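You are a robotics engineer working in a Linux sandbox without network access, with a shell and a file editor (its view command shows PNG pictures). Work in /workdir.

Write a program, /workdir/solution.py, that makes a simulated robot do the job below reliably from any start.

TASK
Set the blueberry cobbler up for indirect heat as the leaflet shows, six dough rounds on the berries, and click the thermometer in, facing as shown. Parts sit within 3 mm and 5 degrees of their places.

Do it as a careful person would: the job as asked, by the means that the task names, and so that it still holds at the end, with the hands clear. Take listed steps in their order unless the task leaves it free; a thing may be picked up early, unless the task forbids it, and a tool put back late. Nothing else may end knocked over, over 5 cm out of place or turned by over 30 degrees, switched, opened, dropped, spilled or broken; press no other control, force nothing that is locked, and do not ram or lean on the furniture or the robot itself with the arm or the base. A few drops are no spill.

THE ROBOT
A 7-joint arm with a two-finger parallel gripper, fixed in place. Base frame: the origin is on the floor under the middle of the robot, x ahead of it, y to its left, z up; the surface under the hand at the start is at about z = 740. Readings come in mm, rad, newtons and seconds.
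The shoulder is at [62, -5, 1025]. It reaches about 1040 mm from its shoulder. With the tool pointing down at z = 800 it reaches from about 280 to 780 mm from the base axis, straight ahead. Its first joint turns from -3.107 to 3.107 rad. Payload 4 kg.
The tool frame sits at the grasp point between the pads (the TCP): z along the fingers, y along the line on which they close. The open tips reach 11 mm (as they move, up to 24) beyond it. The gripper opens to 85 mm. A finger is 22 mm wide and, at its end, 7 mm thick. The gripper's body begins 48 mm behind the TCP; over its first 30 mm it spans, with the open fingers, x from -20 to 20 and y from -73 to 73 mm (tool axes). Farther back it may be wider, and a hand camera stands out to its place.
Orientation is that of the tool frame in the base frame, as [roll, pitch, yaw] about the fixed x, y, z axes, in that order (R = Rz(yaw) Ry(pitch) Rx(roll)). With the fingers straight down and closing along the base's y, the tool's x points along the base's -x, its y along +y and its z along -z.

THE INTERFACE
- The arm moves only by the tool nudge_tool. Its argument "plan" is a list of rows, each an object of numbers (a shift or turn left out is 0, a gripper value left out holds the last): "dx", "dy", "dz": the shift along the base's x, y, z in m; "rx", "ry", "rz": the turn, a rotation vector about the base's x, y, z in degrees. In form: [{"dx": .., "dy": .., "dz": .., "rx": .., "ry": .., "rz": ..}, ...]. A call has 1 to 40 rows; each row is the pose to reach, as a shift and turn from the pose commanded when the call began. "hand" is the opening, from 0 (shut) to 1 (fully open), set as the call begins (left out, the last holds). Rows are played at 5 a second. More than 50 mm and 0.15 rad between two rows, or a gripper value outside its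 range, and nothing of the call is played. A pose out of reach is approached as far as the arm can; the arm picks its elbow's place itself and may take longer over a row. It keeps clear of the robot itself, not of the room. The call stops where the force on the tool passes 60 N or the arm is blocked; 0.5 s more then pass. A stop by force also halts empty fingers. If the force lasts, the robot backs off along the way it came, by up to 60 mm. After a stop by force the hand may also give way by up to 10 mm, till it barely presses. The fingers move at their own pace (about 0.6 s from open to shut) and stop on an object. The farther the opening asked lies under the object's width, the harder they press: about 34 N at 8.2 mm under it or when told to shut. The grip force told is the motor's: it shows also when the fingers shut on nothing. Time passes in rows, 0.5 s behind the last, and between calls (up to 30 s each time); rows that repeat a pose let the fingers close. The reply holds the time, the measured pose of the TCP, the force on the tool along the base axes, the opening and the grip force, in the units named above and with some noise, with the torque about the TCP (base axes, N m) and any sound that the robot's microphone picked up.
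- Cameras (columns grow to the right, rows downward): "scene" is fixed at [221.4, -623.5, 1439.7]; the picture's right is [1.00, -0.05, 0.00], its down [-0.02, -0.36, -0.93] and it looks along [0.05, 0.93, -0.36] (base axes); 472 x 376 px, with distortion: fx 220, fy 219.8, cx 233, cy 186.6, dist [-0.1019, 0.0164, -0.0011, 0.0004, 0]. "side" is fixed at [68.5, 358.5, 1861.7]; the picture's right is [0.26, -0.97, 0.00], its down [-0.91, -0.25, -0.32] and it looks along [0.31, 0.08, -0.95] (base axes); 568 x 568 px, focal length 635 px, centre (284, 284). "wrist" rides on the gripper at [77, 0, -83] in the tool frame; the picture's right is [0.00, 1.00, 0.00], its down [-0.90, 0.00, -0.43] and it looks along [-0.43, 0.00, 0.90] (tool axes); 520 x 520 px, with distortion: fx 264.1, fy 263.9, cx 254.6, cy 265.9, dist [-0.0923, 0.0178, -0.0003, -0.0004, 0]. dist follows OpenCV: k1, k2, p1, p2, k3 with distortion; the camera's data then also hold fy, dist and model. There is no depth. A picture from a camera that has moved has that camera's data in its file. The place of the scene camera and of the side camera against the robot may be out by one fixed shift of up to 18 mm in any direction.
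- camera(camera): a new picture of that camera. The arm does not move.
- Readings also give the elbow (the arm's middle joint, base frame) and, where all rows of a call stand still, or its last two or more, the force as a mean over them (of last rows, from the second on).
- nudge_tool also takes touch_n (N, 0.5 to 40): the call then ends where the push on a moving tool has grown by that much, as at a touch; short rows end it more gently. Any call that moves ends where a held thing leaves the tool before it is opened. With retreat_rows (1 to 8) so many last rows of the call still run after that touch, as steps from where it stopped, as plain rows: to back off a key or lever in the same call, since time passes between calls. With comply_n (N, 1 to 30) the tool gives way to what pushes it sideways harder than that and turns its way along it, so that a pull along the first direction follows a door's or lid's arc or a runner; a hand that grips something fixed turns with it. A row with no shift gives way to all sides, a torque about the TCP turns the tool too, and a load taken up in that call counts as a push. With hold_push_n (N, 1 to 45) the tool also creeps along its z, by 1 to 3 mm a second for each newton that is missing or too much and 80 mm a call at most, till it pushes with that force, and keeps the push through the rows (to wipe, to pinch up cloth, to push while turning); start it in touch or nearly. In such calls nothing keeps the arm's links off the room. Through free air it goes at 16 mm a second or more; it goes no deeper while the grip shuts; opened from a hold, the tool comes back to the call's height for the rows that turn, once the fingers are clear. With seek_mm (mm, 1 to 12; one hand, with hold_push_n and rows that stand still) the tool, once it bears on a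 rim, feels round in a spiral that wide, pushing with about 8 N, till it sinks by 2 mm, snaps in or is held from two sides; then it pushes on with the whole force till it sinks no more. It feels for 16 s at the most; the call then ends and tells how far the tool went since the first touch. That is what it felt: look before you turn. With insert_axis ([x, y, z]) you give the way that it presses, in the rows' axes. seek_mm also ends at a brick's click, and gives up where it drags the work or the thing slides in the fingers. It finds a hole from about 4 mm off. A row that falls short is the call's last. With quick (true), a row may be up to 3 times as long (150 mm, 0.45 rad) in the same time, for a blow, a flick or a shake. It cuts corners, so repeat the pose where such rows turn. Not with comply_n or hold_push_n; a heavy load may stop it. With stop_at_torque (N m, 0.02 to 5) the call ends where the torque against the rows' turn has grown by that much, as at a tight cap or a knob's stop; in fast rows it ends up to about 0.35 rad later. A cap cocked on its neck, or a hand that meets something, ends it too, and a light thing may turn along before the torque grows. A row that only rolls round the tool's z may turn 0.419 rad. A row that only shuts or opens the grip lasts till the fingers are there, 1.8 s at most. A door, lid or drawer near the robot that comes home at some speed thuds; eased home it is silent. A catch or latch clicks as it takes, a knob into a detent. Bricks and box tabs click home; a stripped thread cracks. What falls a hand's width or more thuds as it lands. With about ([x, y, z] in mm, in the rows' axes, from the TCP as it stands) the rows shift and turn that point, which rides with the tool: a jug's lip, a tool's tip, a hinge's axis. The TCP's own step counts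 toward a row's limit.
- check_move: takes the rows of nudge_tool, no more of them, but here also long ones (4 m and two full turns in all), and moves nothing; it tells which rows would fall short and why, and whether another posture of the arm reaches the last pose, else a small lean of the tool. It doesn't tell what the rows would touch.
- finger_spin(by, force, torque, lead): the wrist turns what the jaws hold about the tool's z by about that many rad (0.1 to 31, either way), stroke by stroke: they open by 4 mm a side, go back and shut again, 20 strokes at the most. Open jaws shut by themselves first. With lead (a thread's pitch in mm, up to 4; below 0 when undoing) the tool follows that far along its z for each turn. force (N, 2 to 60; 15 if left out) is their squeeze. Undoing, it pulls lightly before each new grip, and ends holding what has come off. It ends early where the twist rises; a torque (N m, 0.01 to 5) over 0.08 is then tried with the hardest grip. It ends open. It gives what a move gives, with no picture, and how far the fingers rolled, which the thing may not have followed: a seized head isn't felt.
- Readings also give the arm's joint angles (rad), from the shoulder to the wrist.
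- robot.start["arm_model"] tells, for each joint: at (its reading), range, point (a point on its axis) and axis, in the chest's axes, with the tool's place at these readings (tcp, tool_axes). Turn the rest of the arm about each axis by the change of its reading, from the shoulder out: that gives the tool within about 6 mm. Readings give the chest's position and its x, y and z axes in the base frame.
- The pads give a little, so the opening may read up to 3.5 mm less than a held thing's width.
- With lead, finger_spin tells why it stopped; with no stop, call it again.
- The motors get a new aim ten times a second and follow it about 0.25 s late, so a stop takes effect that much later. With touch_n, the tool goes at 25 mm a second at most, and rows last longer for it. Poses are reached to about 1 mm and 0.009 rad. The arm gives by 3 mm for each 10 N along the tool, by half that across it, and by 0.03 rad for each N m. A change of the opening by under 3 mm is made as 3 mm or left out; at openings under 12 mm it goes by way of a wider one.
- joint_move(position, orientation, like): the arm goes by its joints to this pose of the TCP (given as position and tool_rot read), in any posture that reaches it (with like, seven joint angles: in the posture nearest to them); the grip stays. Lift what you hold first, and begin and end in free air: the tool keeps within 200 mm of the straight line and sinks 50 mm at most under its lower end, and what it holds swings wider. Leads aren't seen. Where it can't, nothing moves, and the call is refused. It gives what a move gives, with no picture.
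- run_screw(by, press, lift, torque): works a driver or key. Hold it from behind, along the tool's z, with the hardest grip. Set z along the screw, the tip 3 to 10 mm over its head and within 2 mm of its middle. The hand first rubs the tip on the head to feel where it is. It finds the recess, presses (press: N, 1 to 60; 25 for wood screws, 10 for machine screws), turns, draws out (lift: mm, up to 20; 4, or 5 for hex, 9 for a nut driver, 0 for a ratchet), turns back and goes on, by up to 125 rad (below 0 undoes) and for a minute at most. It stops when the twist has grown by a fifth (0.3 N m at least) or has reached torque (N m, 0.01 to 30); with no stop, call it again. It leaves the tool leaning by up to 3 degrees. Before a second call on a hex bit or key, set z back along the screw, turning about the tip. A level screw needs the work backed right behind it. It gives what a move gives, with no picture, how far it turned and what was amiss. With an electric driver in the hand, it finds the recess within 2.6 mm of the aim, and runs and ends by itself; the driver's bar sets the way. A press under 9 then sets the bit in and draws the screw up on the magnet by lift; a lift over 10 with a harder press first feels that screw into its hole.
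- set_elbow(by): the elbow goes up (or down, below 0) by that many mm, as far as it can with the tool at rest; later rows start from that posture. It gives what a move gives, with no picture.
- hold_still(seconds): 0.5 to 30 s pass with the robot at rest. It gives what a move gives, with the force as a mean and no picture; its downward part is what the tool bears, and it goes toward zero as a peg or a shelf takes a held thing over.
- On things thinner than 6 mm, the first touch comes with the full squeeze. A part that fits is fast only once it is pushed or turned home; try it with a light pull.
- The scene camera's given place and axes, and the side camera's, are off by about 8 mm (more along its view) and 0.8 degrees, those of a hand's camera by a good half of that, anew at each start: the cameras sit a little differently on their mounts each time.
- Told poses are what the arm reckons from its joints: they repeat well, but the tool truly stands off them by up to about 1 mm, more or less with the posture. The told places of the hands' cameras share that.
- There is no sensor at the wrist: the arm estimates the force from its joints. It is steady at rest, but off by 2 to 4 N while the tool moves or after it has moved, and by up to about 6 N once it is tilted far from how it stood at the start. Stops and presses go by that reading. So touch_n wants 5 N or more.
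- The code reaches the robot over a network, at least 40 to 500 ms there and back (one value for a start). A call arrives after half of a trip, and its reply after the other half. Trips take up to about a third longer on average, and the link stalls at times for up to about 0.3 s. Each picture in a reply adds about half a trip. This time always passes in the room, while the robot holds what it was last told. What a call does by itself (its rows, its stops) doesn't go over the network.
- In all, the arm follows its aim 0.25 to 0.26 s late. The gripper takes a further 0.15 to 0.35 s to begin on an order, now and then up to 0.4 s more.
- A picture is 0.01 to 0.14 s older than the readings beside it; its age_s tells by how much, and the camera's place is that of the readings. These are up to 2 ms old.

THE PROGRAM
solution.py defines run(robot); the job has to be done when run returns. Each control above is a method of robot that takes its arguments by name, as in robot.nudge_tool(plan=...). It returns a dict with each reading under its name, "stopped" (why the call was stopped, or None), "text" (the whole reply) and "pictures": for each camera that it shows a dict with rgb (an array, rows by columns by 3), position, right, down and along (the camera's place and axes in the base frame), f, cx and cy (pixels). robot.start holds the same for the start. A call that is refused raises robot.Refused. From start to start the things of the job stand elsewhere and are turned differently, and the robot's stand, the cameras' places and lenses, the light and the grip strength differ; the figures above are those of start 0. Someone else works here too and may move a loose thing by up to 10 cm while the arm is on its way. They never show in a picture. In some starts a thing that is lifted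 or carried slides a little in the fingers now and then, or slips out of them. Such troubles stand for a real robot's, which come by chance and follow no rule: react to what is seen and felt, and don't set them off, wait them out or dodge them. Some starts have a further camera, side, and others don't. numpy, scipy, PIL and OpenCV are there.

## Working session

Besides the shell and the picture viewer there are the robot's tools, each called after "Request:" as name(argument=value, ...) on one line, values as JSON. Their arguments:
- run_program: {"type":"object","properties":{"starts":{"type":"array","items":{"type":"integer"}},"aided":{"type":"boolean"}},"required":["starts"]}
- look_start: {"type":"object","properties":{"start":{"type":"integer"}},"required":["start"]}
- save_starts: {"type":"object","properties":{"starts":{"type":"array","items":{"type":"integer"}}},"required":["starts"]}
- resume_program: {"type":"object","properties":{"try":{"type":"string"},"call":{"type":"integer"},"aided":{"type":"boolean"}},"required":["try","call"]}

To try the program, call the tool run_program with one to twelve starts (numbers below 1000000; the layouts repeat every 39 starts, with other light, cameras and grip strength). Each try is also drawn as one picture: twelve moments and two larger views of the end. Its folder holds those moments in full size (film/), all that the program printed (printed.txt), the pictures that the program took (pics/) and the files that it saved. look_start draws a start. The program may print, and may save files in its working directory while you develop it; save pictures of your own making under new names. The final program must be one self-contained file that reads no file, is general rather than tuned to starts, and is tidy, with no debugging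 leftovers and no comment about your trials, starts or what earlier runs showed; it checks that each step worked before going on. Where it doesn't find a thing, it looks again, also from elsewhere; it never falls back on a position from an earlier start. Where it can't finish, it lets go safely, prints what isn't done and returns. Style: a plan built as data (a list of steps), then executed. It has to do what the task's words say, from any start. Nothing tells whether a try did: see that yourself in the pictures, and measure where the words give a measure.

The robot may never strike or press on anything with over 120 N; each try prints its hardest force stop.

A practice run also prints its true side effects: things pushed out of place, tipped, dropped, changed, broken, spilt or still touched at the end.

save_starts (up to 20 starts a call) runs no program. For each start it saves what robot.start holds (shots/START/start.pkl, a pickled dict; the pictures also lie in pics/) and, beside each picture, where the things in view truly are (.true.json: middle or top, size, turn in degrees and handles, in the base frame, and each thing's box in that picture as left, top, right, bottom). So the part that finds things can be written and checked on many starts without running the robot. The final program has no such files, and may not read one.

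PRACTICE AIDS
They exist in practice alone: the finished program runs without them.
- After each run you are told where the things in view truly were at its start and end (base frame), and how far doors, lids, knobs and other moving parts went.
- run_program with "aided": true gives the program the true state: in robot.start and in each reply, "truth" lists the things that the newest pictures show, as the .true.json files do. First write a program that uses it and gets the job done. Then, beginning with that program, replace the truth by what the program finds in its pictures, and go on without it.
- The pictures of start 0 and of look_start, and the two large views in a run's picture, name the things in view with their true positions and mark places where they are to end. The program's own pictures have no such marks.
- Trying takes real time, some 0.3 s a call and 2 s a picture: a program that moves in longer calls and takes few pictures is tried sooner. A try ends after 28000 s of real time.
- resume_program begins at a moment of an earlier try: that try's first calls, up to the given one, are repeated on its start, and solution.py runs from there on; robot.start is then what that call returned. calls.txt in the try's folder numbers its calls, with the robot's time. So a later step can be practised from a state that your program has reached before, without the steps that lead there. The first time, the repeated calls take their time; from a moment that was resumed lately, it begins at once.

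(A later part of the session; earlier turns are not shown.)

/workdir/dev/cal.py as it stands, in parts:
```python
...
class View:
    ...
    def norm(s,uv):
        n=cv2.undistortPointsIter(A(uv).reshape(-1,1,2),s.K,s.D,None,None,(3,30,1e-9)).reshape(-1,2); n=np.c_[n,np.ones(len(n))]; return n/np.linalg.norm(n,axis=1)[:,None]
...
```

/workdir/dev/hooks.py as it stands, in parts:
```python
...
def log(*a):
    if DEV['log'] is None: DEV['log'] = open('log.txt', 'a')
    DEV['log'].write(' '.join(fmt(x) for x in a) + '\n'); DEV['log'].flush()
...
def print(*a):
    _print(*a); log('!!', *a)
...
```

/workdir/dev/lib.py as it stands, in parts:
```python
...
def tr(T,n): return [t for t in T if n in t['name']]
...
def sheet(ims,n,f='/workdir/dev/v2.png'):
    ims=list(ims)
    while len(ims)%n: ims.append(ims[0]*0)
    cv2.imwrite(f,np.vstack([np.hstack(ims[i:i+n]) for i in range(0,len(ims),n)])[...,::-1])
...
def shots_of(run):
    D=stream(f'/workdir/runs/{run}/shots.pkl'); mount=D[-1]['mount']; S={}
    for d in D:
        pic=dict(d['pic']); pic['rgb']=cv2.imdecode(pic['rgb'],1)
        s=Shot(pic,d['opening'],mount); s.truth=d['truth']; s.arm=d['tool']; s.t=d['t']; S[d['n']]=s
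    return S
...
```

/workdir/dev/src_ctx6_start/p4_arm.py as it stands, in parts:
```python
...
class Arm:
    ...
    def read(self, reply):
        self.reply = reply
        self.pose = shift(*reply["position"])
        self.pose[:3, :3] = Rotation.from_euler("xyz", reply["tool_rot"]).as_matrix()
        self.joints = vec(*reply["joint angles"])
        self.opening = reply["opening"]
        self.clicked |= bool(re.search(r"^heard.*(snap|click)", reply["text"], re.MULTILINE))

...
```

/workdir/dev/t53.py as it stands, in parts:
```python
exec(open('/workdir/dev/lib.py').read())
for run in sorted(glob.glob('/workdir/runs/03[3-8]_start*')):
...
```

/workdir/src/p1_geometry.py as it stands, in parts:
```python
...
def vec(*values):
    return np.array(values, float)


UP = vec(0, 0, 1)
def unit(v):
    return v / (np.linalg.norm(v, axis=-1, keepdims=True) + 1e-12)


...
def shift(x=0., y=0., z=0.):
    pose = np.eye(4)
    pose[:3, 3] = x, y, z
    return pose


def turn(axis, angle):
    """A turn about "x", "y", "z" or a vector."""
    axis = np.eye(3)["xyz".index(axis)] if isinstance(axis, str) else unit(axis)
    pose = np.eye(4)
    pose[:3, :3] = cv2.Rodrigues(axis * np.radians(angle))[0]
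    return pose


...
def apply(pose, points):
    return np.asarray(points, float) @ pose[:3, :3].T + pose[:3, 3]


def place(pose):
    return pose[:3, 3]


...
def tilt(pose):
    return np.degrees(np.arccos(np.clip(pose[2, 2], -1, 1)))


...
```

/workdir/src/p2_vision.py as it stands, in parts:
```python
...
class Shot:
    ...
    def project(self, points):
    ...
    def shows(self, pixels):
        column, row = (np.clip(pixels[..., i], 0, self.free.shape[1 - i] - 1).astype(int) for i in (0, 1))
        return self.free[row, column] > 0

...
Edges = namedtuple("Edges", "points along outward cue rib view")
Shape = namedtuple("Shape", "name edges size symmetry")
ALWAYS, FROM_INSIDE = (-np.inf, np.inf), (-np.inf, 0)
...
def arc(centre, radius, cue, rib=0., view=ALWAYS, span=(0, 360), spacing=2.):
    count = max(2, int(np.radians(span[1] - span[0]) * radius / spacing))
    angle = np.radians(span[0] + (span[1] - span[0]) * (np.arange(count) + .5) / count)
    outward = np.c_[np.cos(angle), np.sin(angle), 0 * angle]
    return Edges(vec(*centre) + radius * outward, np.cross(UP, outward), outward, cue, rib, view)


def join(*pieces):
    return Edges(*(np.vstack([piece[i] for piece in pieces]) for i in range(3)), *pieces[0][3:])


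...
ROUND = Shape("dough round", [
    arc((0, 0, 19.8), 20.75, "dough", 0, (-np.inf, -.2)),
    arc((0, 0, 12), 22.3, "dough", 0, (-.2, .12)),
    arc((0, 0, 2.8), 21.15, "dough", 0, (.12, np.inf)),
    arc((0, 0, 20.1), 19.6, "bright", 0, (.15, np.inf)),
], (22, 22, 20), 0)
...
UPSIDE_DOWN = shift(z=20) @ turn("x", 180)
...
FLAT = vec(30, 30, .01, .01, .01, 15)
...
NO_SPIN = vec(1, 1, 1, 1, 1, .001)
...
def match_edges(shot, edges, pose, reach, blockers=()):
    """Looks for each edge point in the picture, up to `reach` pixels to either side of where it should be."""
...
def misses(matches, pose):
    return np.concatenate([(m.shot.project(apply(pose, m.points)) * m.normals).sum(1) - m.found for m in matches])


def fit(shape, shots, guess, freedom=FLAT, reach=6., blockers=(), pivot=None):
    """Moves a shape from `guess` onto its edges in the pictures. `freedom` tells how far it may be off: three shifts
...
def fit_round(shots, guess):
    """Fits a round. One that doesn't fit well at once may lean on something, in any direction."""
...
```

Request:
run_program(starts=[15,19,23,32], aided=true)

```text
start 15: the program ran to its end; ended at 1368 s after 630 calls; force stops 0; side effects: none; picture: runs/039_start15/film.png
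truly, at the start (base frame, mm): iron baking grate middle [452.0, -446.0, 757.0], turned -178.0 degrees; heat shield middle [723.0, -450.0, 750.0], turned -95.0 degrees; wire trivet middle [43.0, -476.0, 755.0], turned -18.0 degrees; blueberry dish middle [130.0, -229.0, 766.0], turned 179.0 degrees; dough round middle [514.0, -202.0, 758.0], turned -178.0 degrees; dough round middle [408.0, -192.0, 758.0], turned -56.0 degrees; dough round middle [306.0, -181.0, 754.0], turned 155.0 degrees; dough round middle [517.0, -287.0, 758.0], turned -178.0 degrees; dough round middle [440.0, -279.0, 758.0], turned -86.0 degrees; dough round middle [321.0, -281.0, 757.0], turned -49.0 degrees; grate thermometer middle [608.0, -242.0, 748.0], turned 155.0 degrees; floured board middle [439.0, -242.0, 744.0], turned -178.0 degrees; leaflet middle [495.0, -688.0, 873.0], turned 180.0 degrees
truly, at the end (base frame, mm): iron baking grate middle [452.0, -446.0, 757.0], turned -178.0 degrees; heat shield middle [466.0, -447.0, 767.0], turned -178.0 degrees; wire trivet middle [468.0, -447.0, 776.0], turned 3.0 degrees; blueberry dish middle [466.0, -445.0, 817.0], turned 2.0 degrees; dough round middle [467.0, -472.0, 835.0], turned 145.0 degrees; dough round middle [410.0, -419.0, 835.0], turned -136.0 degrees; dough round middle [465.0, -417.0, 835.0], turned 144.0 degrees; dough round middle [412.0, -474.0, 835.0], turned 154.0 degrees; dough round middle [524.0, -472.0, 835.0], turned 171.0 degrees; dough round middle [521.0, -414.0, 835.0], turned 159.0 degrees; grate thermometer middle [318.0, -373.0, 798.0], turned -177.0 degrees; floured board middle [439.0, -242.0, 744.0], turned -178.0 degrees; leaflet middle [495.0, -688.0, 873.0], turned 180.0 degrees; wooden block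 middle [685.0, -225.0, 751.0], turned -180.0 degrees
Trouble with the heat shield on the grate: the heat shield isn't in the fingers.
Trouble with the trivet in the shield: row 1 steps farther than a row can; nothing moved.
Trouble with the trivet in the shield: the trivet isn't in the fingers.
Trouble with the dish on the trivet: the dish isn't in the fingers.
Trouble with the front middle dough round: the dough round isn't in the fingers.
Trouble with the front left dough round: the dough round isn't in the fingers.
Trouble with the front right dough round: the dough round isn't in the fingers.
Trouble with the back middle dough round: the dough round isn't in the fingers.
Trouble with the back left dough round: the dough round isn't in the fingers.
Trouble with the back right dough round: the dough round isn't in the fingers.
Trouble with the thermometer clicked in, facing the front: the thermometer isn't in the fingers.
Done.

start 19: the program ran to its end; ended at 1191 s after 607 calls; force stops 0; side effects: none; picture: runs/039_start19/film.png
truly, at the start (base frame, mm): iron baking grate middle [579.0, 496.0, 757.0], turned -93.0 degrees; heat shield middle [557.0, 781.0, 750.0], turned 17.0 degrees; wire trivet middle [679.0, 86.0, 755.0], turned -178.0 degrees; blueberry dish middle [394.0, 175.0, 766.0], turned -94.0 degrees; dough round middle [345.0, 608.0, 757.0], turned -53.0 degrees; dough round middle [344.0, 489.0, 758.0], turned -67.0 degrees; dough round middle [342.0, 349.0, 750.0], turned 81.0 degrees; dough round middle [418.0, 565.0, 758.0], turned -21.0 degrees; dough round middle [418.0, 489.0, 758.0], turned 2.0 degrees; dough round middle [586.0, 253.0, 750.0], turned -32.0 degrees; grate thermometer middle [337.0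, 696.0, 748.0], turned 5.0 degrees; gas valve middle [445.0, -100.0, 764.0], turned -90.0 degrees; gas valve middle [515.0, -100.0, 764.0], turned -73.0 degrees; gas valve middle [585.0, -100.0, 764.0], turned -56.0 degrees; sealing washer middle [457.0, -185.0, 762.0], turned -90.0 degrees; sealing washer middle [515.0, -185.0, 762.0], turned -90.0 degrees
truly, at the end (base frame, mm): iron baking grate middle [579.0, 496.0, 757.0], turned -93.0 degrees; heat shield middle [580.0, 511.0, 767.0], turned 87.0 degrees; wire trivet middle [581.0, 511.0, 776.0], turned -93.0 degrees; blueberry dish middle [580.0, 510.0, 817.0], turned -94.0 degrees; dough round middle [608.0, 509.0, 835.0], turned -175.0 degrees; dough round middle [604.0, 452.0, 835.0], turned 129.0 degrees; dough round middle [552.0, 511.0, 835.0], turned 39.0 degrees; dough round middle [547.0, 456.0, 835.0], turned -80.0 degrees; dough round middle [611.0, 565.0, 835.0], turned -155.0 degrees; dough round middle [556.0, 566.0, 835.0], turned -46.0 degrees; grate thermometer middle [494.0, 370.0, 798.0], turned -93.0 degrees; floured board middle [380.0, 489.0, 744.0], turned -90.0 degrees; wooden block middle [375.0, 735.0, 751.0], turned -90.0 degrees; leaflet middle [828.0, 578.0, 873.0], turned -87.0 degrees
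Trouble with the heat shield on the grate: the heat shield isn't in the fingers.
Trouble with the trivet in the shield: the trivet isn't in the fingers.
Trouble with the dish on the trivet: the dish isn't in the fingers.
Trouble with the front middle dough round: the dough round isn't in the fingers.
Trouble with the front left dough round: the dough round isn't in the fingers.
Trouble with the front right dough round: the dough round isn't in the fingers.
Trouble with the back middle dough round: the dough round isn't in the fingers.
Trouble with the back middle dough round: the dough round isn't in the fingers.
Trouble with the back left dough round: the dough round isn't in the fingers.
Trouble with the back right dough round: the dough round isn't in the fingers.
Trouble with the thermometer clicked in, facing the front: row 1 steps farther than a row can; nothing moved.
Done.

start 23: the program ran to its end; ended at 732 s after 333 calls; force stops 0; side effects: none; picture: runs/039_start23/film.png
truly, at the start (base frame, mm): iron baking grate middle [542.0, 484.0, 757.0], turned -88.0 degrees; heat shield middle [517.0, 791.0, 750.0], turned 18.0 degrees; wire trivet middle [585.0, 136.0, 755.0], turned -19.0 degrees; blueberry dish middle [360.0, 177.0, 766.0], turned -82.0 degrees; dough round middle [294.0, 478.0, 758.0], turned 91.0 degrees; dough round middle [303.0, 402.0, 758.0], turned -14.0 degrees; dough round middle [308.0, 659.0, 750.0], turned 58.0 degrees; dough round middle [263.0, 846.0, 750.0], turned 60.0 degrees; dough round middle [373.0, 497.0, 758.0], turned 6.0 degrees; dough round middle [533.0, 293.0, 750.0], turned 168.0 degrees; grate thermometer middle [352.0, 572.0, 756.0], turned -170.0 degrees; floured board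 middle [336.0, 494.0, 744.0], turned -86.0 degrees
truly, at the end (base frame, mm): iron baking grate middle [542.0, 484.0, 757.0], turned -88.0 degrees; heat shield middle [542.0, 499.0, 767.0], turned 93.0 degrees; wire trivet middle [542.0, 499.0, 776.0], turned -87.0 degrees; blueberry dish middle [541.0, 499.0, 817.0], turned 92.0 degrees; dough round middle [294.0, 478.0, 758.0], turned 91.0 degrees; dough round middle [303.0, 402.0, 758.0], turned -14.0 degrees; dough round middle [308.0, 659.0, 750.0], turned 58.0 degrees; dough round middle [648.0, 333.0, 761.0], turned 72.0 degrees; dough round middle [373.0, 497.0, 758.0], turned 6.0 degrees; dough round middle [533.0, 293.0, 750.0], turned 168.0 degrees; grate thermometer middle [352.0, 572.0, 756.0], turned -170.0 degrees; wooden block middle [325.0, 735.0, 751.0], turned -90.0 degrees; floured board middle [336.0, 494.0, 744.0], turned -86.0 degrees
Trouble with the heat shield on the grate: the heat shield isn't in the fingers.
Trouble with the trivet in the shield: the trivet isn't in the fingers.
Trouble with the trivet in the shield: the trivet isn't in the fingers.
Trouble with the dish on the trivet: the dish isn't in the fingers.
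Trouble with the front middle dough round: the dough round isn't in the fingers.
Trouble with the front middle dough round: the dough round isn't in the fingers.
Trouble with the front middle dough round: the dough round isn't to be found.
Trouble with the front middle dough round: the dough round isn't to be found.
Trouble with the front middle dough round: the dough round isn't to be found.
Trouble with the front middle dough round: the dough round isn't to be found.
Not done: the front middle dough round; the front left dough round; the front right dough round; the back middle dough round; the back left dough round; the back right dough round; a look over the six rounds; the thermometer clicked in, facing the front; the last look over the cobbler.

start 32: the program ran to its end; ended at 983 s after 533 calls; force stops 0; side effects: none; picture: runs/039_start32/film.png
truly, at the start (base frame, mm): iron baking grate middle [485.0, -447.0, 757.0], turned -178.0 degrees; heat shield middle [765.0, -419.0, 750.0], turned 107.0 degrees; wire trivet middle [120.0, -510.0, 755.0], turned -42.0 degrees; blueberry dish middle [237.0, -244.0, 766.0], turned 179.0 degrees; dough round middle [624.0, -207.0, 758.0], turned -53.0 degrees; dough round middle [513.0, -186.0, 758.0], turned 36.0 degrees; dough round middle [438.0, -209.0, 758.0], turned -136.0 degrees; dough round middle [595.0, -298.0, 758.0], turned 155.0 degrees; dough round middle [511.0, -259.0, 758.0], turned -74.0 degrees; dough round middle [436.0, -283.0, 758.0], turned -67.0 degrees; grate thermometer middle [795.0, -204.0, 748.0], turned 35.0 degrees; floured board middle [513.0, -249.0, 744.0], turned 178.0 degrees; wooden block middle [745.0, -231.0, 751.0], turned 164.0 degrees
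truly, at the end (base frame, mm): iron baking grate middle [485.0, -447.0, 757.0], turned -178.0 degrees; heat shield middle [499.0, -447.0, 767.0], turned -178.0 degrees; wire trivet middle [499.0, -446.0, 776.0], turned 2.0 degrees; blueberry dish middle [498.0, -448.0, 817.0], turned 2.0 degrees; dough round middle [497.0, -418.0, 835.0], turned -145.0 degrees; dough round middle [556.0, -474.0, 835.0], turned -77.0 degrees; dough round middle [440.0, -421.0, 835.0], turned -145.0 degrees; dough round middle [474.0, -446.0, 848.0], turned 123.0 degrees; dough round middle [501.0, -479.0, 835.0], turned 104.0 degrees; dough round middle [554.0, -418.0, 835.0], turned -99.0 degrees; grate thermometer middle [795.0, -204.0, 748.0], turned 35.0 degrees; floured board middle [513.0, -249.0, 744.0], turned 178.0 degrees; leaflet middle [495.0, -678.0, 873.0], turned -179.0 degrees; wooden block middle [745.0, -231.0, 751.0], turned 164.0 degrees
Trouble with the heat shield on the grate: the heat shield isn't in the fingers.
Trouble with the trivet in the shield: the trivet isn't in the fingers.
Trouble with the trivet in the shield: the trivet isn't in the fingers.
Trouble with the dish on the trivet: the dish isn't in the fingers.
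Trouble with the front middle dough round: the dough round isn't in the fingers.
Trouble with the front middle dough round: the dough round isn't in the fingers.
Trouble with the front middle dough round: the dough round isn't in the fingers.
Trouble with the front middle dough round: the dough round isn't in the fingers.
Trouble with the front middle dough round: the dough round isn't in the fingers.
Trouble with the front left dough round: the dough round isn't in the fingers.
Trouble with the front left dough round: the dough round isn't in the fingers.
Trouble with the front right dough round: the dough round isn't in the fingers.
Trouble with the back middle dough round: the dough round isn't in the fingers.
Trouble with the back left dough round: the dough round isn't in the fingers.
Trouble with the back right dough round: the dough round isn't in the fingers.
Trouble with the back right dough round: the dough round isn't in the fingers.
Trouble with the back right dough round: there is no way to take the dough round.
Trouble with the back right dough round: there is no way to take the dough round.
Trouble with the back right dough round: there is no way to take the dough round.
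Trouble with the back right dough round: there is no way to take the dough round.
Not done: the back right dough round; a look over the six rounds; the thermometer clicked in, facing the front; the last look over the cobbler.
```

```bash
cd /workdir; cat > dev/drops.py <<'E'
"""drops.py PREFIX: what followed each drop"""
import glob,sys,re
for d in sorted(glob.glob('/workdir/runs/'+sys.argv[1]+'*')):
    L=open(d+'/log.txt').read().splitlines(); print('#####',d[14:]); out=''
    for l in L:
        if 'DROP' in l: print(out); out='DROP '+' '.join(l.split()[1:]); continue
        m=re.match(r'\s+#(\d+) top (.*?) \[.*?([\d.]+)\] tilt (\S+) err \[(.*?)\].*truetilt (\d+)',l)
        if m: out+=' | #%s z%d t%d/%s e%.0f'%(m[1],float(m[3])-740,float(m[4]),m[6],max(abs(float(x)) for x in m[5].split()))
        elif l.startswith('!!') and "fingers." not in l: out+=' !'+l.split(': ')[-1][:28]
        elif l.startswith('  lost') and ' | ' in out: out+=' LOST'
        elif l.startswith('=='): out+=' //'
    print(out)
E
python3 dev/drops.py 039
```

```text
##### 039_start15
 // // // | #10 z0 t0/0 e0
DROP heat shield 9 [ 616. -448.4 39.3] | #20 z0 t0/0 e1 // | #25 z0 t0/0 e2 !row 1 steps farther than a r LOST | #29 z0 t0/0 e1 LOST | #32 z0 t0/0 e1 // | #37 z0 t0/0 e0
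DROP dish 12 [ 311.4 -346.6 70.7] | #42 z24 t16/18 e1 | #47 z0 t0/0 e1 | #52 z51 t0/0 e0 // | #58 z4 t14/13 e1
DROP dough round 2 [ 327.4 -211. 44.4] | #63 z8 t0/0 e1 // | #68 z6 t20/19 e1
DROP dough round 23 [ 519.8 -414.1 125.6] | #73 z93 t19/158 e1 // | #78 z8 t0/0 e0
DROP dough round 15 [ 408.4 -343.4 105.8] | #83 z22 t89/90 e1 // | #93 z8 t0/0 e0
DROP dough round 21 [ 471.2 -450.1 125.8] | #99 z88 t19/180 e3 // | #104 z8 t0/0 e1
DROP dough round 8 [ 471.3 -350.1 115.2] // | #114 z8 t0/0 e0
DROP dough round 19 [ 429.3 -442.8 124.8] | #119 z104 t3/0 e0 // | #125 z87 t13/180 e2 | #131 z88 t18/180 e3 | #136 z85 t0/0 e0 // | #141 z7 t1/91 e0 | #141 z7 t1/91 e0
DROP thermometer 9 [ 337.6 -276.6 47.2] | #147 z15 t1/91 e0 // // !!! Done.
##### 039_start19
 // // // | #10 z0 t0/0 e2
DROP heat shield 24 [578.6 509.5 60.2] | #14 z16 t0/0 e2 // | #19 z0 t0/0 e2
DROP trivet 14 [616.4 351.9 61.4] | #24 z10 t8/8 e2 | #29 z0 t0/0 e2 // | #34 z0 t0/0 e2
DROP dish 15 [516.1 398.9 70.7] | #39 z41 t14/14 e1 | #44 z20 t0/0 e2 | #49 z0 t0/0 e2 // | #55 z0 t0/0 e1
DROP dough round 19 [516. 484.1 125. ] | #60 z10 t28/150 e1 // | #65 z0 t0/0 e1
DROP dough round 16 [562.7 476.3 125.2] | #70 z84 t0/0 e2 // | #75 z7 t0/0 e2
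DROP dough round 6 [455. 533.2 76.7] | #80 z4 t13/14 e3 // | #86 z7 t23/23 e1
DROP dough round 13 [495.9 548.2 125.2] | #91 z10 t13/180 e2 LOST // | #102 z9 t4/0 e2
DROP dough round 6 [473.2 510.8 115.9] | #107 z4 t4/16 e2 | #112 z84 t0/0 e2 // | #117 z7 t0/0 e2
DROP dough round 23 [602.8 452.2 126.2] | #123 z84 t0/0 e2 // | #129 z87 t10/180 e2 // | #134 z7 t1/91 e1 !row 1 steps farther than a r | #139 z7 t1/91 e1 // // !!! Done.
##### 039_start23
 // // // | #16 z0 t0/0 e1
DROP heat shield 13 [558.5 658.9 60. ] | #21 z19 t8/8 e0 | #26 z0 t0/0 e1 // | #31 z0 t0/0 e1
DROP trivet 9 [565.6 287.4 55.1] | #36 z9 t7/7 e1 LOST | #40 z0 t0/0 e1 // | #45 z0 t0/0 e1
DROP dish 21 [526.8 471.8 70.4] // | #54 z0 t0/0 e1
DROP dough round 24 [511.5 497.3 124.6] | #57 z107 t89/90 e1 | #62 z1 t8/180 e2 LOST !the dough round isn't to be  !the dough round isn't to be  !the dough round isn't to be  !the dough round isn't to be  !the front middle dough round
##### 039_start32
 // // // | #10 z0 t0/0 e1
DROP heat shield 17 [ 563.2 -441.4 70.2] // | #19 z0 t0/0 e1 LOST | #22 z0 t0/0 e1
DROP trivet 17 [ 382.5 -421.9 61.9] | #26 z12 t5/6 e1 // | #31 z0 t0/0 e1
DROP dish 21 [ 475.8 -430.5 72. ] | #34 z51 t0/0 e1 // | #40 z8 t0/0 e1
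DROP dough round 8 [ 576.3 -286.6 58. ] | #45 z11 t13/180 e3 | #50 z89 t15/180 e4 LOST | #56 z89 t20/180 e4 LOST | #62 z89 t18/180 e4 LOST LOST | #74 z88 t9/180 e3 // | #79 z8 t0/0 e1
DROP dough round 3 [ 455.6 -305.5 47.8] | #84 z8 t0/0 e1 LOST | #90 z8 t0/0 e1 // | #95 z8 t0/0 e0
DROP dough round 5 [ 438.6 -261.9 47.8] | #100 z8 t0/0 e1 // | #105 z8 t0/0 e1
DROP dough round 16 [ 501.7 -411.8 125.5] | #110 z8 t15/159 e2 // | #116 z8 t0/0 e1
DROP dough round 24 [ 554.4 -473.7 125. ] | #122 z85 t0/0 e1 // | #127 z8 t0/0 e1 LOST | #130 z8 t0/0 e0
DROP dough round 18 [ 475.2 -439.5 124.7] | #133 z106 t78/77 e1 !there is no way to take the  | #135 z104 t81/77 e2 !there is no way to take the  | #137 z106 t80/77 e1 !there is no way to take the  | #139 z107 t80/77 e1 !there is no way to take the  !the back right dough round; 
```

```bash
cd /workdir && cat > dev/t54.py <<'E'
"""t54 RUN:N[:flag] ... crops of the round with the largest tilt (or, flag=0, nearest to the camera)"""
exec(open('/workdir/dev/lib.py').read())
ims=[];C={}
for a in sys.argv[1:]:
    run,n,*f=a.split(':'); n=int(n)
    if run not in C: C[run]=shots_of(run)
    s=C[run][n]; R=tr(s.truth,'round')
    t=min(R,key=lambda t:np.linalg.norm(s.eye-t['centre'])) if f else max(R,key=lambda t:t['tilt']-np.linalg.norm(s.eye-t['centre'])/3)
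    c=s.project(vec(*t['centre'])); r=34*264/np.linalg.norm(s.eye-t['centre'])
    M=np.float32([[160/r,0,160-c[0]*160/r],[0,160/r,160-c[1]*160/r]])
    im=cv2.warpAffine(s.rgb,M,(320,320),flags=cv2.INTER_CUBIC).clip(0,255).astype('u1'); cv2.putText(im,a[4:]+' t%d'%t['tilt'],(3,14),0,.5,(255,0,255),1); ims.append(im)
sheet(ims,4)
E
python3 dev/t54.py 039_start32:44 039_start32:45 039_start32:46 039_start32:41:0 039_start15:98 039_start15:99 039_start15:100 039_start15:94:0 039_start15:82 039_start15:83 039_start15:84 039_start32:133
```

```text
(no output)
```

View /workdir/dev/v2.png

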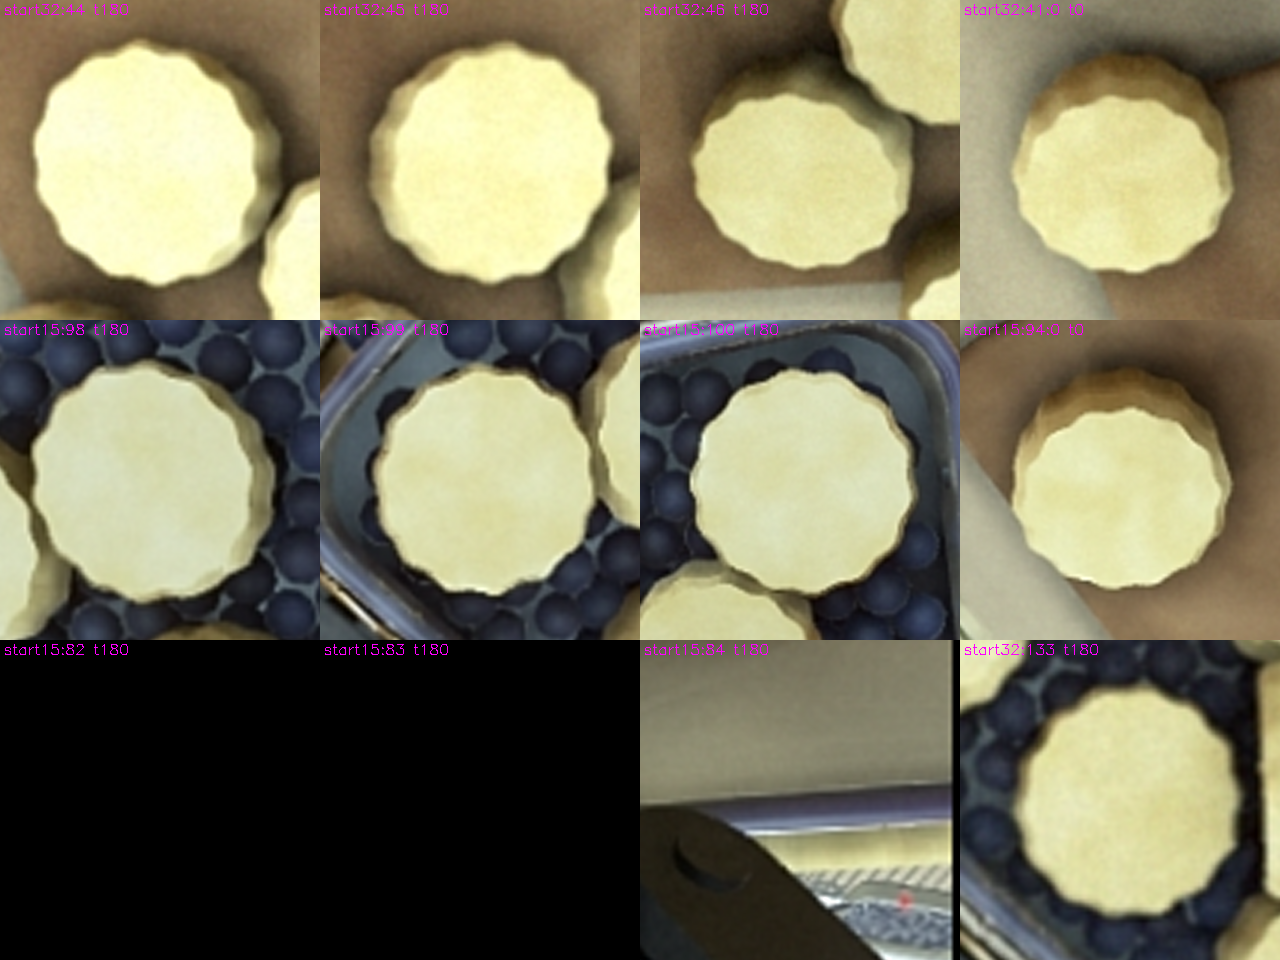

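```bash
cd /workdir && cat > dev/t55.py <<'E'
exec(open('/workdir/dev/lib.py').read())
# radii of the edge groups for upright / inverted flat rounds
R={0:[],180:[]}
for run in ['039_start15','039_start19','039_start23','039_start32','038_start33']:
    S=shots_of(run)
    for n,s in S.items():
        if n<9: continue
        for t in tr(s.truth,'round'):
            c=vec(*t['centre']); d=np.linalg.norm(s.eye-c)
            if t['tilt'] not in R or d>230 or not s.shows(s.project(c+[(30,0,0),(-30,0,0),(0,30,0),(0,-30,0)])).all(): continue
            z=740+min((0,8,17.4,85.2),key=lambda l:abs(c[2]-750-l))
            pose=shift(c[0],c[1],z); out=[]
            face=Shape('f',[arc((0,0,20),20.4,'bright',spacing=1.)],(1,1,1),0)
            pose=fit(face,[s],pose,FLAT*NO_SPIN,4.).pose
            k=d/264
            for e in (face.edges[0],*ROUND.edges):
                m=match_edges(s,e,pose,3.)
                if m is None or m.weight.sum()<4: out.append(np.nan); continue
                mi=misses([m],pose); g=apply(pose,m.points); sc=((s.project(g+unit(m.points*(1,1,0)))-s.project(g))*m.normals).sum(1)
                out.append(np.median((-mi/sc)[m.weight>.5]) if (m.weight>.5).any() else np.nan)
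            R[t['tilt']].append(out+[int(run[-2:])])
for k,v in R.items():
    v=np.array(v); print(k,len(v))
    for st in np.unique(v[:,-1]):
        w=v[v[:,-1]==st]; print('  ',st,len(w),np.nanmedian(w[:,:-1],0),'face',np.nanpercentile(w[:,0],(2,98)))
E
python3 dev/t55.py 2>&1 | grep -v Warn; grep -B7 -m3 "  lost" runs/039_start32/log.txt | sed -n 9,18p | cut -c1-170;  grep -A12 "DROP trivet" runs/039_start23/log.txt | cut -c1-170;  grep -A14 "row 1 steps" runs/039_start15/log.txt | cut -c1-170; grep -B16 -m1 "isn't to be found" runs/039_start23/log.txt | cut -c1-170
```

```text
0 342
   15.0 84 [-0.05 -0.31  0.35  0.99  0.57] face [-0.39  0.49]
   19.0 72 [-0.08 -0.35  0.3   0.87  0.52] face [-0.49  0.41]
   23.0 8 [-0.13 -0.42 -0.45  0.45  0.59] face [-0.22  0.21]
   32.0 108 [-0.05 -0.29  0.33  0.72  0.61] face [-0.45  0.4 ]
   33.0 70 [-0.01 -0.23  0.47  0.94  0.51] face [-0.43  0.47]
180 182
   15.0 79 [0.52 0.23 0.33 0.97 1.26] face [0.32 0.76]
   19.0 41 [0.55 0.26 0.24 0.79 1.15] face [0.15 0.81]
   23.0 3 [ 0.49  0.36 -0.11  0.31  1.38] face [0.49 0.58]
   32.0 49 [0.52 0.38 0.37 1.01 1.27] face [0.21 0.73]
   33.0 10 [0.52 0.31 0.51 1.02 1.33] face [0.38 0.56]
--
  #19 top trivet [ 119.  -509.3  740.5] tilt 0.0 err [-1.   0.7  0.5] yaw 0.1 truetilt 0
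  way 20.00
  grip trivet lean 0 (0.00 0.10)
  near 0.85 (0.71 0.63)
  #20 near trivet [ 119.  -509.3  740.5] tilt 0.0 err [-1.   0.7  0.5] yaw 0.1 truetilt 0
  shut 48.00 36.20 (0.70 1.00 1.50) [-0.5  0.3  0.4]
    nudge 137.60 stopped in row 6: the held thing left the tool; th ()  (0.37 0.11) (-1.20 0.90 0.30) 30.00 0.00
  lost 30.00 0.00
--
  DROP trivet 9 [565.6 287.4  55.1]
  lost 49.90 0.10
!! Trouble with the trivet in the shield: the trivet isn't in the fingers.
    seek trivet (0.98 0.98 0.84 0.81 0.73 0.72)
    seek trivet (0.98 0.98 0.97 0.77 0.76 0.75)
  #36 top trivet [569.8 258.4 749.3] tilt 7.2 err [-1.4 -0.   0.2] yaw 0.4 truetilt 7
  way 20.00
  grip trivet lean 0 (0.00 0.11)
  near 0.82 (0.29 0.52)
  #37 near trivet [569.8 258.4 749.3] tilt 7.2 err [-1.4 -0.   0.2] yaw 0.4 truetilt 7
  shut 48.00 36.90 (-0.60 1.10 -0.30) [0.6 0.1 0.3]
  #38 hold (0.79 False [-0.   0.6  1.2] [-0.4 -1.3  0.1]) 48.00 36.60 err [-0.9 -1.  -0.8] yaw 0.4 truetilt 7
  way 20.00
!! Trouble with the trivet in the shield: row 1 steps farther than a row can; nothing moved.
  lost 29.90 0.10
    seek trivet (0.98 0.98 0.86 0.72 0.44 0.41)
    seek trivet (0.99 0.99 0.72 0.66 0.41 0.40)
  #29 top trivet [ 145.1 -468.6  740.2] tilt 0.0 err [0.1 1.4 0.2] yaw 0.4 truetilt 0
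  way 20.00
  grip trivet lean 0 (0.00 0.08)
  near 0.90 (0.61 0.21)
  #30 near trivet [ 145.1 -468.6  740.2] tilt 0.0 err [0.1 1.4 0.2] yaw 0.4 truetilt 0
  shut 47.90 35.70 (0.50 -0.80 0.30) [-0.2  0.2  0.3]
    nudge 219.70 stopped in row 5: the held thing left the tool; th ()  (1.91 0.00) (0.10 -1.10 0.00) 29.90 0.10
  lost 29.90 0.10
!! Trouble with the trivet in the shield: the trivet isn't in the fingers.
    seek trivet (0.98 0.98 0.73 0.71 0.41 0.35)
    seek trivet (0.99 0.99 0.66 0.44 0.43 0.38)
  lowered [0. 0. 0.] [ 0.  -0.3 -1.3] -0.60 42.90 0.00
  #66 round 0.14 42.90 0.00 err [139.    0.4  77. ] yaw 0.0 truetilt 0
  lost 42.90 0.00
!! Trouble with the front middle dough round: the dough round isn't in the fingers.
    seek dough round (0.36 0.32 0.32 0.31 0.28 0.27)
    seek dough round (0.55 0.49 0.47 0.45 0.45 0.43)
    seek dough round (0.30 0.30 0.29 0.27 0.27 0.25)
    seek dough round (0.56 0.50 0.47 0.45 0.44 0.43)
    seek dough round (0.36 0.28 0.24 0.23 0.22 0.22)
    seek dough round (0.48 0.46 0.43 0.43 0.42 0.41)
    seek dough round (0.67 0.49 0.43 0.39 0.36 0.36)
    seek dough round (0.70 0.65 0.61 0.57 0.56 0.55)
    seek dough round (0.33 0.28 0.28 0.15 0.14 0.13)
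    seek dough round (0.60 0.59 0.53 0.46 0.39 0.38)
    seek dough round (0.70 0.24 0.23 0.23 0.22 0.21)
    seek dough round (0.70 0.70 0.64 0.62 0.61 0.60)
!! Trouble with the front middle dough round: the dough round isn't to be found.
```

```bash
cd /workdir && grep -A22 "#36 top" runs/039_start23/log.txt | sed -n 6,16p| cut -c1-170; echo; grep -B7 -A1 "row 1 steps" runs/039_start15/log.txt | cut -c1-170; echo;  grep -A9 "#84 top\|#127 top" runs/039_start32/log.txt | cut -c1-170; echo; grep -A16 "#57 top" runs/039_start23/log.txt | cut -c1-170; grep -A16 "#62 top" runs/039_start23/log.txt | cut -c1-170; grep -A12 "#91 top" runs/039_start19/log.txt | cut -c1-170
```

```text
  shut 48.00 36.90 (-0.60 1.10 -0.30) [0.6 0.1 0.3]
  #38 hold (0.79 False [-0.   0.6  1.2] [-0.4 -1.3  0.1]) 48.00 36.60 err [-0.9 -1.  -0.8] yaw 0.4 truetilt 7
  way 20.00
    nudge 244.90 stopped in row 6: the held thing left the tool; th ()  (0.66 0.34) (-1.70 0.50 -0.60) 29.90 0.00
  lost 29.90 0.00
!! Trouble with the trivet in the shield: the trivet isn't in the fingers.
    seek trivet (0.99 0.99 0.82 0.79 0.70 0.69)
    seek trivet (0.98 0.98 0.70 0.65 0.49 0.48)
  #40 top trivet [585.8 134.4 739.8] tilt 0.0 err [-1.2  0.4 -0.2] yaw -0.2 truetilt 0
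  way 20.00
  grip trivet lean 0 (0.00 0.23)

  grip trivet lean 0 (0.00 0.07)
  near 0.88 (0.29 0.13)
  #26 near trivet [  42.9 -474.2  740.2] tilt 0.0 err [-0.1  1.8  0.2] yaw -0.1 truetilt 0
  shut 47.90 35.50 (0.20 -1.80 2.40) [-0.2  0.1  0. ]
  #27 hold (0.79 False [-0.5 -0.3  1. ] [-0.3  0.1 -0.3]) 47.90 36.20 err [ 0.2  1.2 -0.5] yaw 0.1 truetilt 0
  way 20.00
    nudge 200.00 stopped in row 7: the held thing left the tool; th ()  (51.29 2.38) (0.80 -0.20 -0.20) 29.90 0.10
!! Trouble with the trivet in the shield: row 1 steps farther than a row can; nothing moved.
  lost 29.90 0.10

  #84 top dough round [ 451.9 -300.7  748.5] tilt 0.0 err [-1.1  0.3  0.5] yaw 0.0 truetilt 0
  way 20.00
  grip dough round lean 0 (0.00 0.83)
  near 0.70 (0.63 0.47)
  #85 near dough round [ 452.2 -300.8  748.5] tilt 0.0 err [-0.8  0.2  0.5] yaw 0.0 truetilt 0
    nudge 605.90 stopped in row 3: the held thing left the tool; th ()  (0.24 0.00) (-0.60 1.10 0.40) 42.80 0.30
  shut 38.80 0.10 (-0.40 1.20 0.80) [0.2 0.  0.9]
  #86 round 0.09 41.60 0.00 err [-2.3  0.6 40. ] yaw 0.0 truetilt 0
  lost 41.60 0.00
!! Trouble with the front left dough round: the dough round isn't in the fingers.
--
  #127 top dough round [ 594.3 -298.2  748.5] tilt 0.0 err [-0.7 -0.2  0.5] yaw 0.0 truetilt 0
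  way 20.00
  grip dough round lean 12 (0.12 1.19)
  near 0.84 (2.43 1.24)
  #128 near dough round [ 594.4 -298.2  748.5] tilt 0.0 err [-0.6 -0.2  0.5] yaw 0.0 truetilt 0
    nudge 895.90 stopped in row 3: the held thing left the tool; th ()  (0.73 0.13) (0.20 3.00 1.50) 42.80 0.10
  shut 52.00 0.60 (0.20 3.10 1.50) [-0.2 -0.9  0.4]
  lost 52.00 0.60
!! Trouble with the back right dough round: the dough round isn't in the fingers.
    seek dough round (0.86 0.86 0.85 0.84 0.18 0.17)

  #57 top dough round [504.4 517.2 847.4] tilt 89.3 err [-0.9 -0.3  0.5] yaw 0.0 truetilt 90
  way 20.00
  grip dough round lean 62 (0.62 1.90)
  near 0.87 (2.21 0.44)
  #58 near dough round [494.5 534.3 847.4] tilt 89.9 err [-0.3 -0.2  0.4] yaw 0.0 truetilt 90
  shut 42.00 0.70 (0.20 -1.30 0.10) [-0.6  0.9 -1.2]
  way 20.00
  lowered [0. 0. 0.] [-0.6  0.1 -1.8] -2.90 42.00 0.60
  #59 round 0.26 42.00 0.60 err [0.2 0.5 2.4] yaw 0.0 truetilt 170
  #59 down 0.26 1.63
  grate 0.89 (0.21 0.05)
    seek dough round (0.77 0.75 0.75 0.53 0.50 0.08)
  #62 top dough round [716.6 202.7 741.7] tilt 8.6 err [-0.6 -0.4  1.5] yaw 0.0 truetilt 180
  way 20.00
  grip dough round lean 0 (0.00 0.16)
  near 0.50 (0.42 1.36)
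  #63 near dough round [715.2 203.3 739.8] tilt 0.0 err [-0.8 -0.7 -0.2] yaw 0.0 truetilt 180
  #62 top dough round [716.6 202.7 741.7] tilt 8.6 err [-0.6 -0.4  1.5] yaw 0.0 truetilt 180
  way 20.00
  grip dough round lean 0 (0.00 0.16)
  near 0.50 (0.42 1.36)
  #63 near dough round [715.2 203.3 739.8] tilt 0.0 err [-0.8 -0.7 -0.2] yaw 0.0 truetilt 180
  way 20.00
  grip dough round lean 0 (0.00 0.15)
  shut 40.50 2.10 (-0.70 0.70 0.70) [-0.2  0.3  0.4]
  way 20.00
    nudge 457.20 stopped in row 11: the held thing left the tool; t ()  (73.65 0.25) (-1.40 -0.40 -0.40) 40.00 0.10
  #64 round 0.38 40.00 0.10 err [-94.5 103.6 114.7] yaw 0.0 truetilt 134
  way 20.00
  #65 round 0.29 42.90 0.00 err [139.6   0.3  97.1] yaw 0.0 truetilt 0
  lowered [0. 0. 0.] [ 0.  -0.3 -1.3] -0.60 42.90 0.00
  #66 round 0.14 42.90 0.00 err [139.    0.4  77. ] yaw 0.0 truetilt 0
  lost 42.90 0.00
!! Trouble with the front middle dough round: the dough round isn't in the fingers.
  #91 top dough round [410.7 567.5 750.3] tilt 13.9 err [-0.8  0.4  2. ] yaw 0.0 truetilt 180
  way 20.00
  grip dough round lean 12 (0.12 0.31)
  near 0.84 (1.74 1.23)
  #92 near dough round [409.1 569.4 747.5] tilt 0.0 err [-0.9  0.4 -0.5] yaw 0.0 truetilt 180
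  way 20.00
  grip dough round lean 12 (0.12 0.29)
  shut 41.60 0.10 (2.10 0.40 1.10) [ 0.  -0.  -0.3]
  #93 round 0.06 41.60 0.00 err [44.4 14.7 40.1] yaw 0.0 truetilt 180
  lost 41.60 0.00
!! Trouble with the back middle dough round: the dough round isn't in the fingers.
    seek dough round (0.85 0.85 0.85 0.23 0.21 0.20)
    seek dough round (0.76 0.74 0.74 0.74 0.19 0.19)
```

```bash
cd /workdir && cat > dev/t56.py <<'E'
exec(open('/workdir/dev/lib.py').read())
def model(rt,rm,zm,rb,ft,fb):
    body=np.vstack([arc((0,0,z),r,'dough').points for z,r in ((0,rb),(zm,rm),(20,rt))])
    def face(eye):
        z,r=(20,ft) if eye[2]>10 else (0,fb)
        e=arc((0,0,z),r,'bright'); s=eye-e.points
        keep=(s*e.outward).sum(1)>.15*abs(s[:,2])
        return Edges(e.points[keep],e.along[keep],e.outward[keep],'bright',0,ALWAYS) if keep.any() else e._replace(view=(0,0))
    return Shape('dough round',[partial(silhouette,body,'dough'),face],(22,22,20),0)
OBS=[]
for run in ['039_start15','039_start19','039_start23','039_start32','038_start33','038_start26','038_start28','038_start29','038_start30']:
    S=shots_of(run)
    for n,s in S.items():
        if n<9: continue
        for t in tr(s.truth,'round'):
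            c=vec(*t['centre']); d=np.linalg.norm(s.eye-c)
            if t['tilt'] not in (0,180) or d>230 or not s.shows(s.project(c+[(30,0,0),(-30,0,0),(0,30,0),(0,-30,0)])).all(): continue
            l=min((0,8,17.4,85.2),key=lambda l:abs(c[2]-750-l))
            if abs(c[2]-750-l)>1: continue
            OBS.append((run,n,s,shift(c[0],c[1],740+l)@(UPSIDE_DOWN if t['tilt'] else np.eye(4)),t['tilt']))
if __name__=='__main__':
  print(len(OBS))
  P=eval(sys.argv[1]); M=model(*P); acc={}
  for run,n,s,pose,tl in OBS[::2]:
    f=fit(M,[s],pose,FLAT*NO_SPIN,4.); pose=f.pose; acc.setdefault((tl,'sup',''),[]).append(f.support)
    for i,e in enumerate(M.edges):
        m=match_edges(s,e,pose,2.5)
        if m is None: continue
        mi=misses([m],pose); g=apply(pose,m.points); out=unit(m.points*(1,1,0))@pose[:3,:3].T; sc=((s.project(g+out)-s.project(g))*m.normals).sum(1)
        sl=((s.eye-g)*out).sum(1)/(s.eye-g)[:,2]
        for p,r,w,k in zip(m.points,-mi/sc,m.weight,sl):
            if w>.5 and np.isfinite(r): acc.setdefault((tl,'face' if i else 'sil z%d'%(min((0,P[2],20),key=lambda z:abs(z-p[2]))),'%+.1f'%(np.clip(np.round(k/.2),-2,2)*.2)),[]).append(r)
  for k in sorted(acc):
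    if len(acc[k])>60: print(k,len(acc[k]),np.median(acc[k]).round(2),np.percentile(acc[k],(25,75)))
E
python3 dev/t56.py "20.4,22.5,12,21.2,20.2,20.9"
```

```text
724
(0, 'face', '+0.2') 2004 -0.3 [-0.58 -0.02]
(0, 'face', '+0.4') 1200 -0.22 [-0.51  0.04]
(0, 'sil z0', '+0.0') 67 0.16 [-0.02  0.55]
(0, 'sil z0', '+0.2') 2485 0.37 [0.03 0.72]
(0, 'sil z0', '+0.4') 657 -0.16 [-0.57  0.13]
(0, 'sil z12', '+0.0') 1870 0.15 [-0.07  0.4 ]
(0, 'sil z12', '+0.2') 399 0.42 [0.12 0.72]
(0, 'sil z12', '-0.0') 1964 0.01 [-0.24  0.28]
(0, 'sil z12', '-0.2') 3390 0.23 [-0.1   0.57]
(0, 'sil z20', '-0.2') 738 0.5 [0.1  0.83]
(0, 'sil z20', '-0.4') 3906 -0.02 [-0.37  0.33]
(0, 'sup', '') 268 0.79 [0.71 0.85]
(180, 'face', '+0.2') 700 -0.21 [-0.49  0.04]
(180, 'face', '+0.4') 275 -0.32 [-0.62 -0.05]
(180, 'sil z0', '-0.2') 1470 0.16 [-0.11  0.49]
(180, 'sil z0', '-0.4') 1289 0.01 [-0.28  0.27]
(180, 'sil z12', '+0.0') 704 -0.07 [-0.37  0.17]
(180, 'sil z12', '+0.2') 815 0.3 [0.01 0.61]
(180, 'sil z12', '-0.0') 766 0.01 [-0.31  0.3 ]
(180, 'sil z12', '-0.2') 182 0.24 [-0.05  0.59]
(180, 'sil z20', '+0.2') 79 0.65 [0.39 0.98]
(180, 'sil z20', '+0.4') 156 0.23 [-0.02  0.62]
(180, 'sup', '') 94 0.88 [0.77 0.93]
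```

```bash
cd /workdir && cat > dev/t57.py <<'E'
import re
exec(open('/workdir/dev/t56.py').read().split('OBS=[]')[0])
NEW=model(20.5,22.6,12,21.3,19.95,20.65)
def pairs(runs):
    for run in runs:
        S=shots_of(run)
        for l in open(f'/workdir/runs/{run}/log.txt'):
            m=re.match(r'\s+#(\d+) top dough round \[(.*?)\]',l)
            if m:
                n=int(m[1]); p=vec(*m[2].split()); t=min(tr(S[n].truth,'round'),key=lambda t:np.linalg.norm(p+10*UP-t['centre']))
                yield run,n,[S[n-1],S[n]],S.get(n+1),t
MID=shift(z=10)
def refine(shape,shots,guess,reach=6.): return fit(shape,shots,guess,vec(15,15,10,20,20,.01),reach,pivot=guess@MID)
def multi(shots,guess):
    best=refine(NEW,shots,guess)
    c=shift(*apply(best.pose,10*UP))
    starts=[c@turn(turn('z',a)[:3,0],t)@shift(z=-10) for t,k in ((0,1),(20,6)) for a in np.arange(k)*360/k]
    up=max((refine(NEW,shots,g,4.) for g in starts+[best.pose]),key=attrgetter('support'))
    dn=max((refine(NEW,shots,g@UPSIDE_DOWN,4.) for g in starts+[up.pose]),key=attrgetter('support'))
    return up,dn
if __name__=='__main__':
  rng=np.random.default_rng(0)
  runs=['039_start15','039_start19','039_start23','039_start32','038_start33','036_start18','038_start26','038_start28','036_start21']
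  rows=[]
  for run,n,sh,near,t in pairs(runs):
    if 40<t['tilt']<140: continue
    g=shift(*vec(*t['centre'])-10*UP+rng.normal(0,1.5,3))
    old=fit_round(sh,g); up,dn=multi(sh,g); tt=min(t['tilt'],180-t['tilt'])
    right=dn if t['tilt']>90 else up
    e=lambda p:apply(p,10*UP)-t['centre']
    rows.append([t['tilt'],old.support,*e(old.pose),tilt(old.pose)-tt,right.support,*e(right.pose),min(tilt(right.pose),180-tilt(right.pose))-tt,up.support-dn.support])
  R=np.array(rows); np.set_printoptions(precision=2)
  for name,k in (('flat',R[:,0]==0),('lean',(R[:,0]>0)&(R[:,0]<90)),('inv',R[:,0]>90)):
    print(name,k.sum()); print(' mean',R[k].mean(0)[1:]); print(' sd  ',R[k].std(0)[1:]); print(' diff',np.sort(R[k][:,-1])[[0,1,2,3,-4,-3,-2,-1]],'tilterr new',np.sort(abs(R[k][:,10]))[-4:],'old',np.sort(abs(R[k][:,5]))[-4:],'minsup',R[k][:,6].min())
E
time python3 dev/t57.py
```

```text
flat 56
 mean [ 0.81 -0.74 -0.06  0.24  2.94  0.85 -0.66 -0.15  0.84  2.48 -0.01]
 sd   [0.04 0.62 0.72 0.61 1.82 0.05 0.56 0.6  0.61 1.34 0.03]
 diff [-0.08 -0.07 -0.07 -0.06  0.05  0.06  0.06  0.08] tilterr new [4.51 4.77 6.06 6.58] old [ 4.99  5.32  7.97 12.71] minsup 0.6535119821659613
lean 18
 mean [ 0.77 -0.36 -0.45 -0.42 -2.27  0.82 -0.52 -0.38 -0.03 -1.74  0.  ]
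 sd   [0.07 1.01 0.77 0.91 5.5  0.06 0.73 0.75 0.51 6.6  0.05]
 diff [-0.1  -0.06 -0.06 -0.05  0.04  0.06  0.06  0.06] tilterr new [ 3.51 11.04 14.48 21.41] old [11.05 12.15 12.26 12.62] minsup 0.7133190788727548
inv 20
 mean [ 0.73 -0.65  0.01  2.11  8.07  0.88 -0.69  0.01  0.54  0.39 -0.12]
 sd   [0.05 0.53 0.6  0.73 6.28 0.06 0.61 0.51 0.46 3.72 0.04]
 diff [-0.17 -0.17 -0.16 -0.16 -0.09 -0.07 -0.06 -0.01] tilterr new [ 3.36  3.64  3.75 13.97] old [13.06 13.15 13.31 14.62] minsup 0.6735347997190605
real	1m9.455s
user	1m6.232s
sys	0m1.158s
```

```bash
cd /workdir && cat > dev/t58.py <<'E'
exec(open('/workdir/dev/t57.py').read().split("if __name__")[0])
FACE=Shape('face',[arc((0,0,20),20.9,'dough',0,(-np.inf,-.22),spacing=1.),arc((0,0,20),20.3,'bright',0,(.15,np.inf),spacing=1.)],(1,1,1),0)
def excess(shots,pose):
    out=[]
    for s in shots:
        p=fit(FACE,[s],pose,FLAT*NO_SPIN,3.).pose; k=np.linalg.norm(s.eye-place(p)-20*UP)/s.focal[0]; v=[]
        for e in FACE.edges:
            m=match_edges(s,e,p,2.5)
            v.append(-k*np.median(misses([m],p)[m.weight>.5]) if m is not None and (m.weight>.5).sum()>5 else np.nan)
        out.append(v)
    return np.array(out)
runs=['039_start15','039_start19','039_start23','039_start32','038_start33','036_start18','038_start26','038_start28','036_start21','038_start29','038_start30','038_start31','033_start4','033_start6']
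rows=[]
for run,n,sh,near,t in pairs(runs):
    if t['tilt'] not in (0,180): continue
    c=vec(*t['centre']); l=min((0,8,17.4,85.2),key=lambda l:abs(c[2]-750-l))
    e=excess(sh,shift(c[0],c[1],740+l)); rows.append([t['tilt'],l,int(run.split('t')[-1]),np.nanmean(e),*e.ravel()])
R=np.array(rows)
for k in (0,180):
    for l in (0,8,17.4,85.2):
        r=R[(R[:,0]==k)&(R[:,1]==l)]
        if len(r): print(k,l,len(r),'mean',r[:,3].mean().round(2),'sd',r[:,3].std().round(2),'range',r[:,3].min().round(2),r[:,3].max().round(2))
E
time python3 dev/t58.py
```

```text
0 0 12 mean -0.54 sd 0.18 range -0.99 -0.29
0 8 50 mean -0.39 sd 0.1 range -0.56 -0.02
0 85.2 18 mean -0.35 sd 0.18 range -0.75 0.04
180 0 2 mean 0.32 sd 0.02 range 0.3 0.34
180 8 3 mean 0.45 sd 0.08 range 0.38 0.57
180 85.2 11 mean 0.46 sd 0.08 range 0.33 0.58
real	0m16.265s
user	0m14.430s
sys	0m1.168s
```

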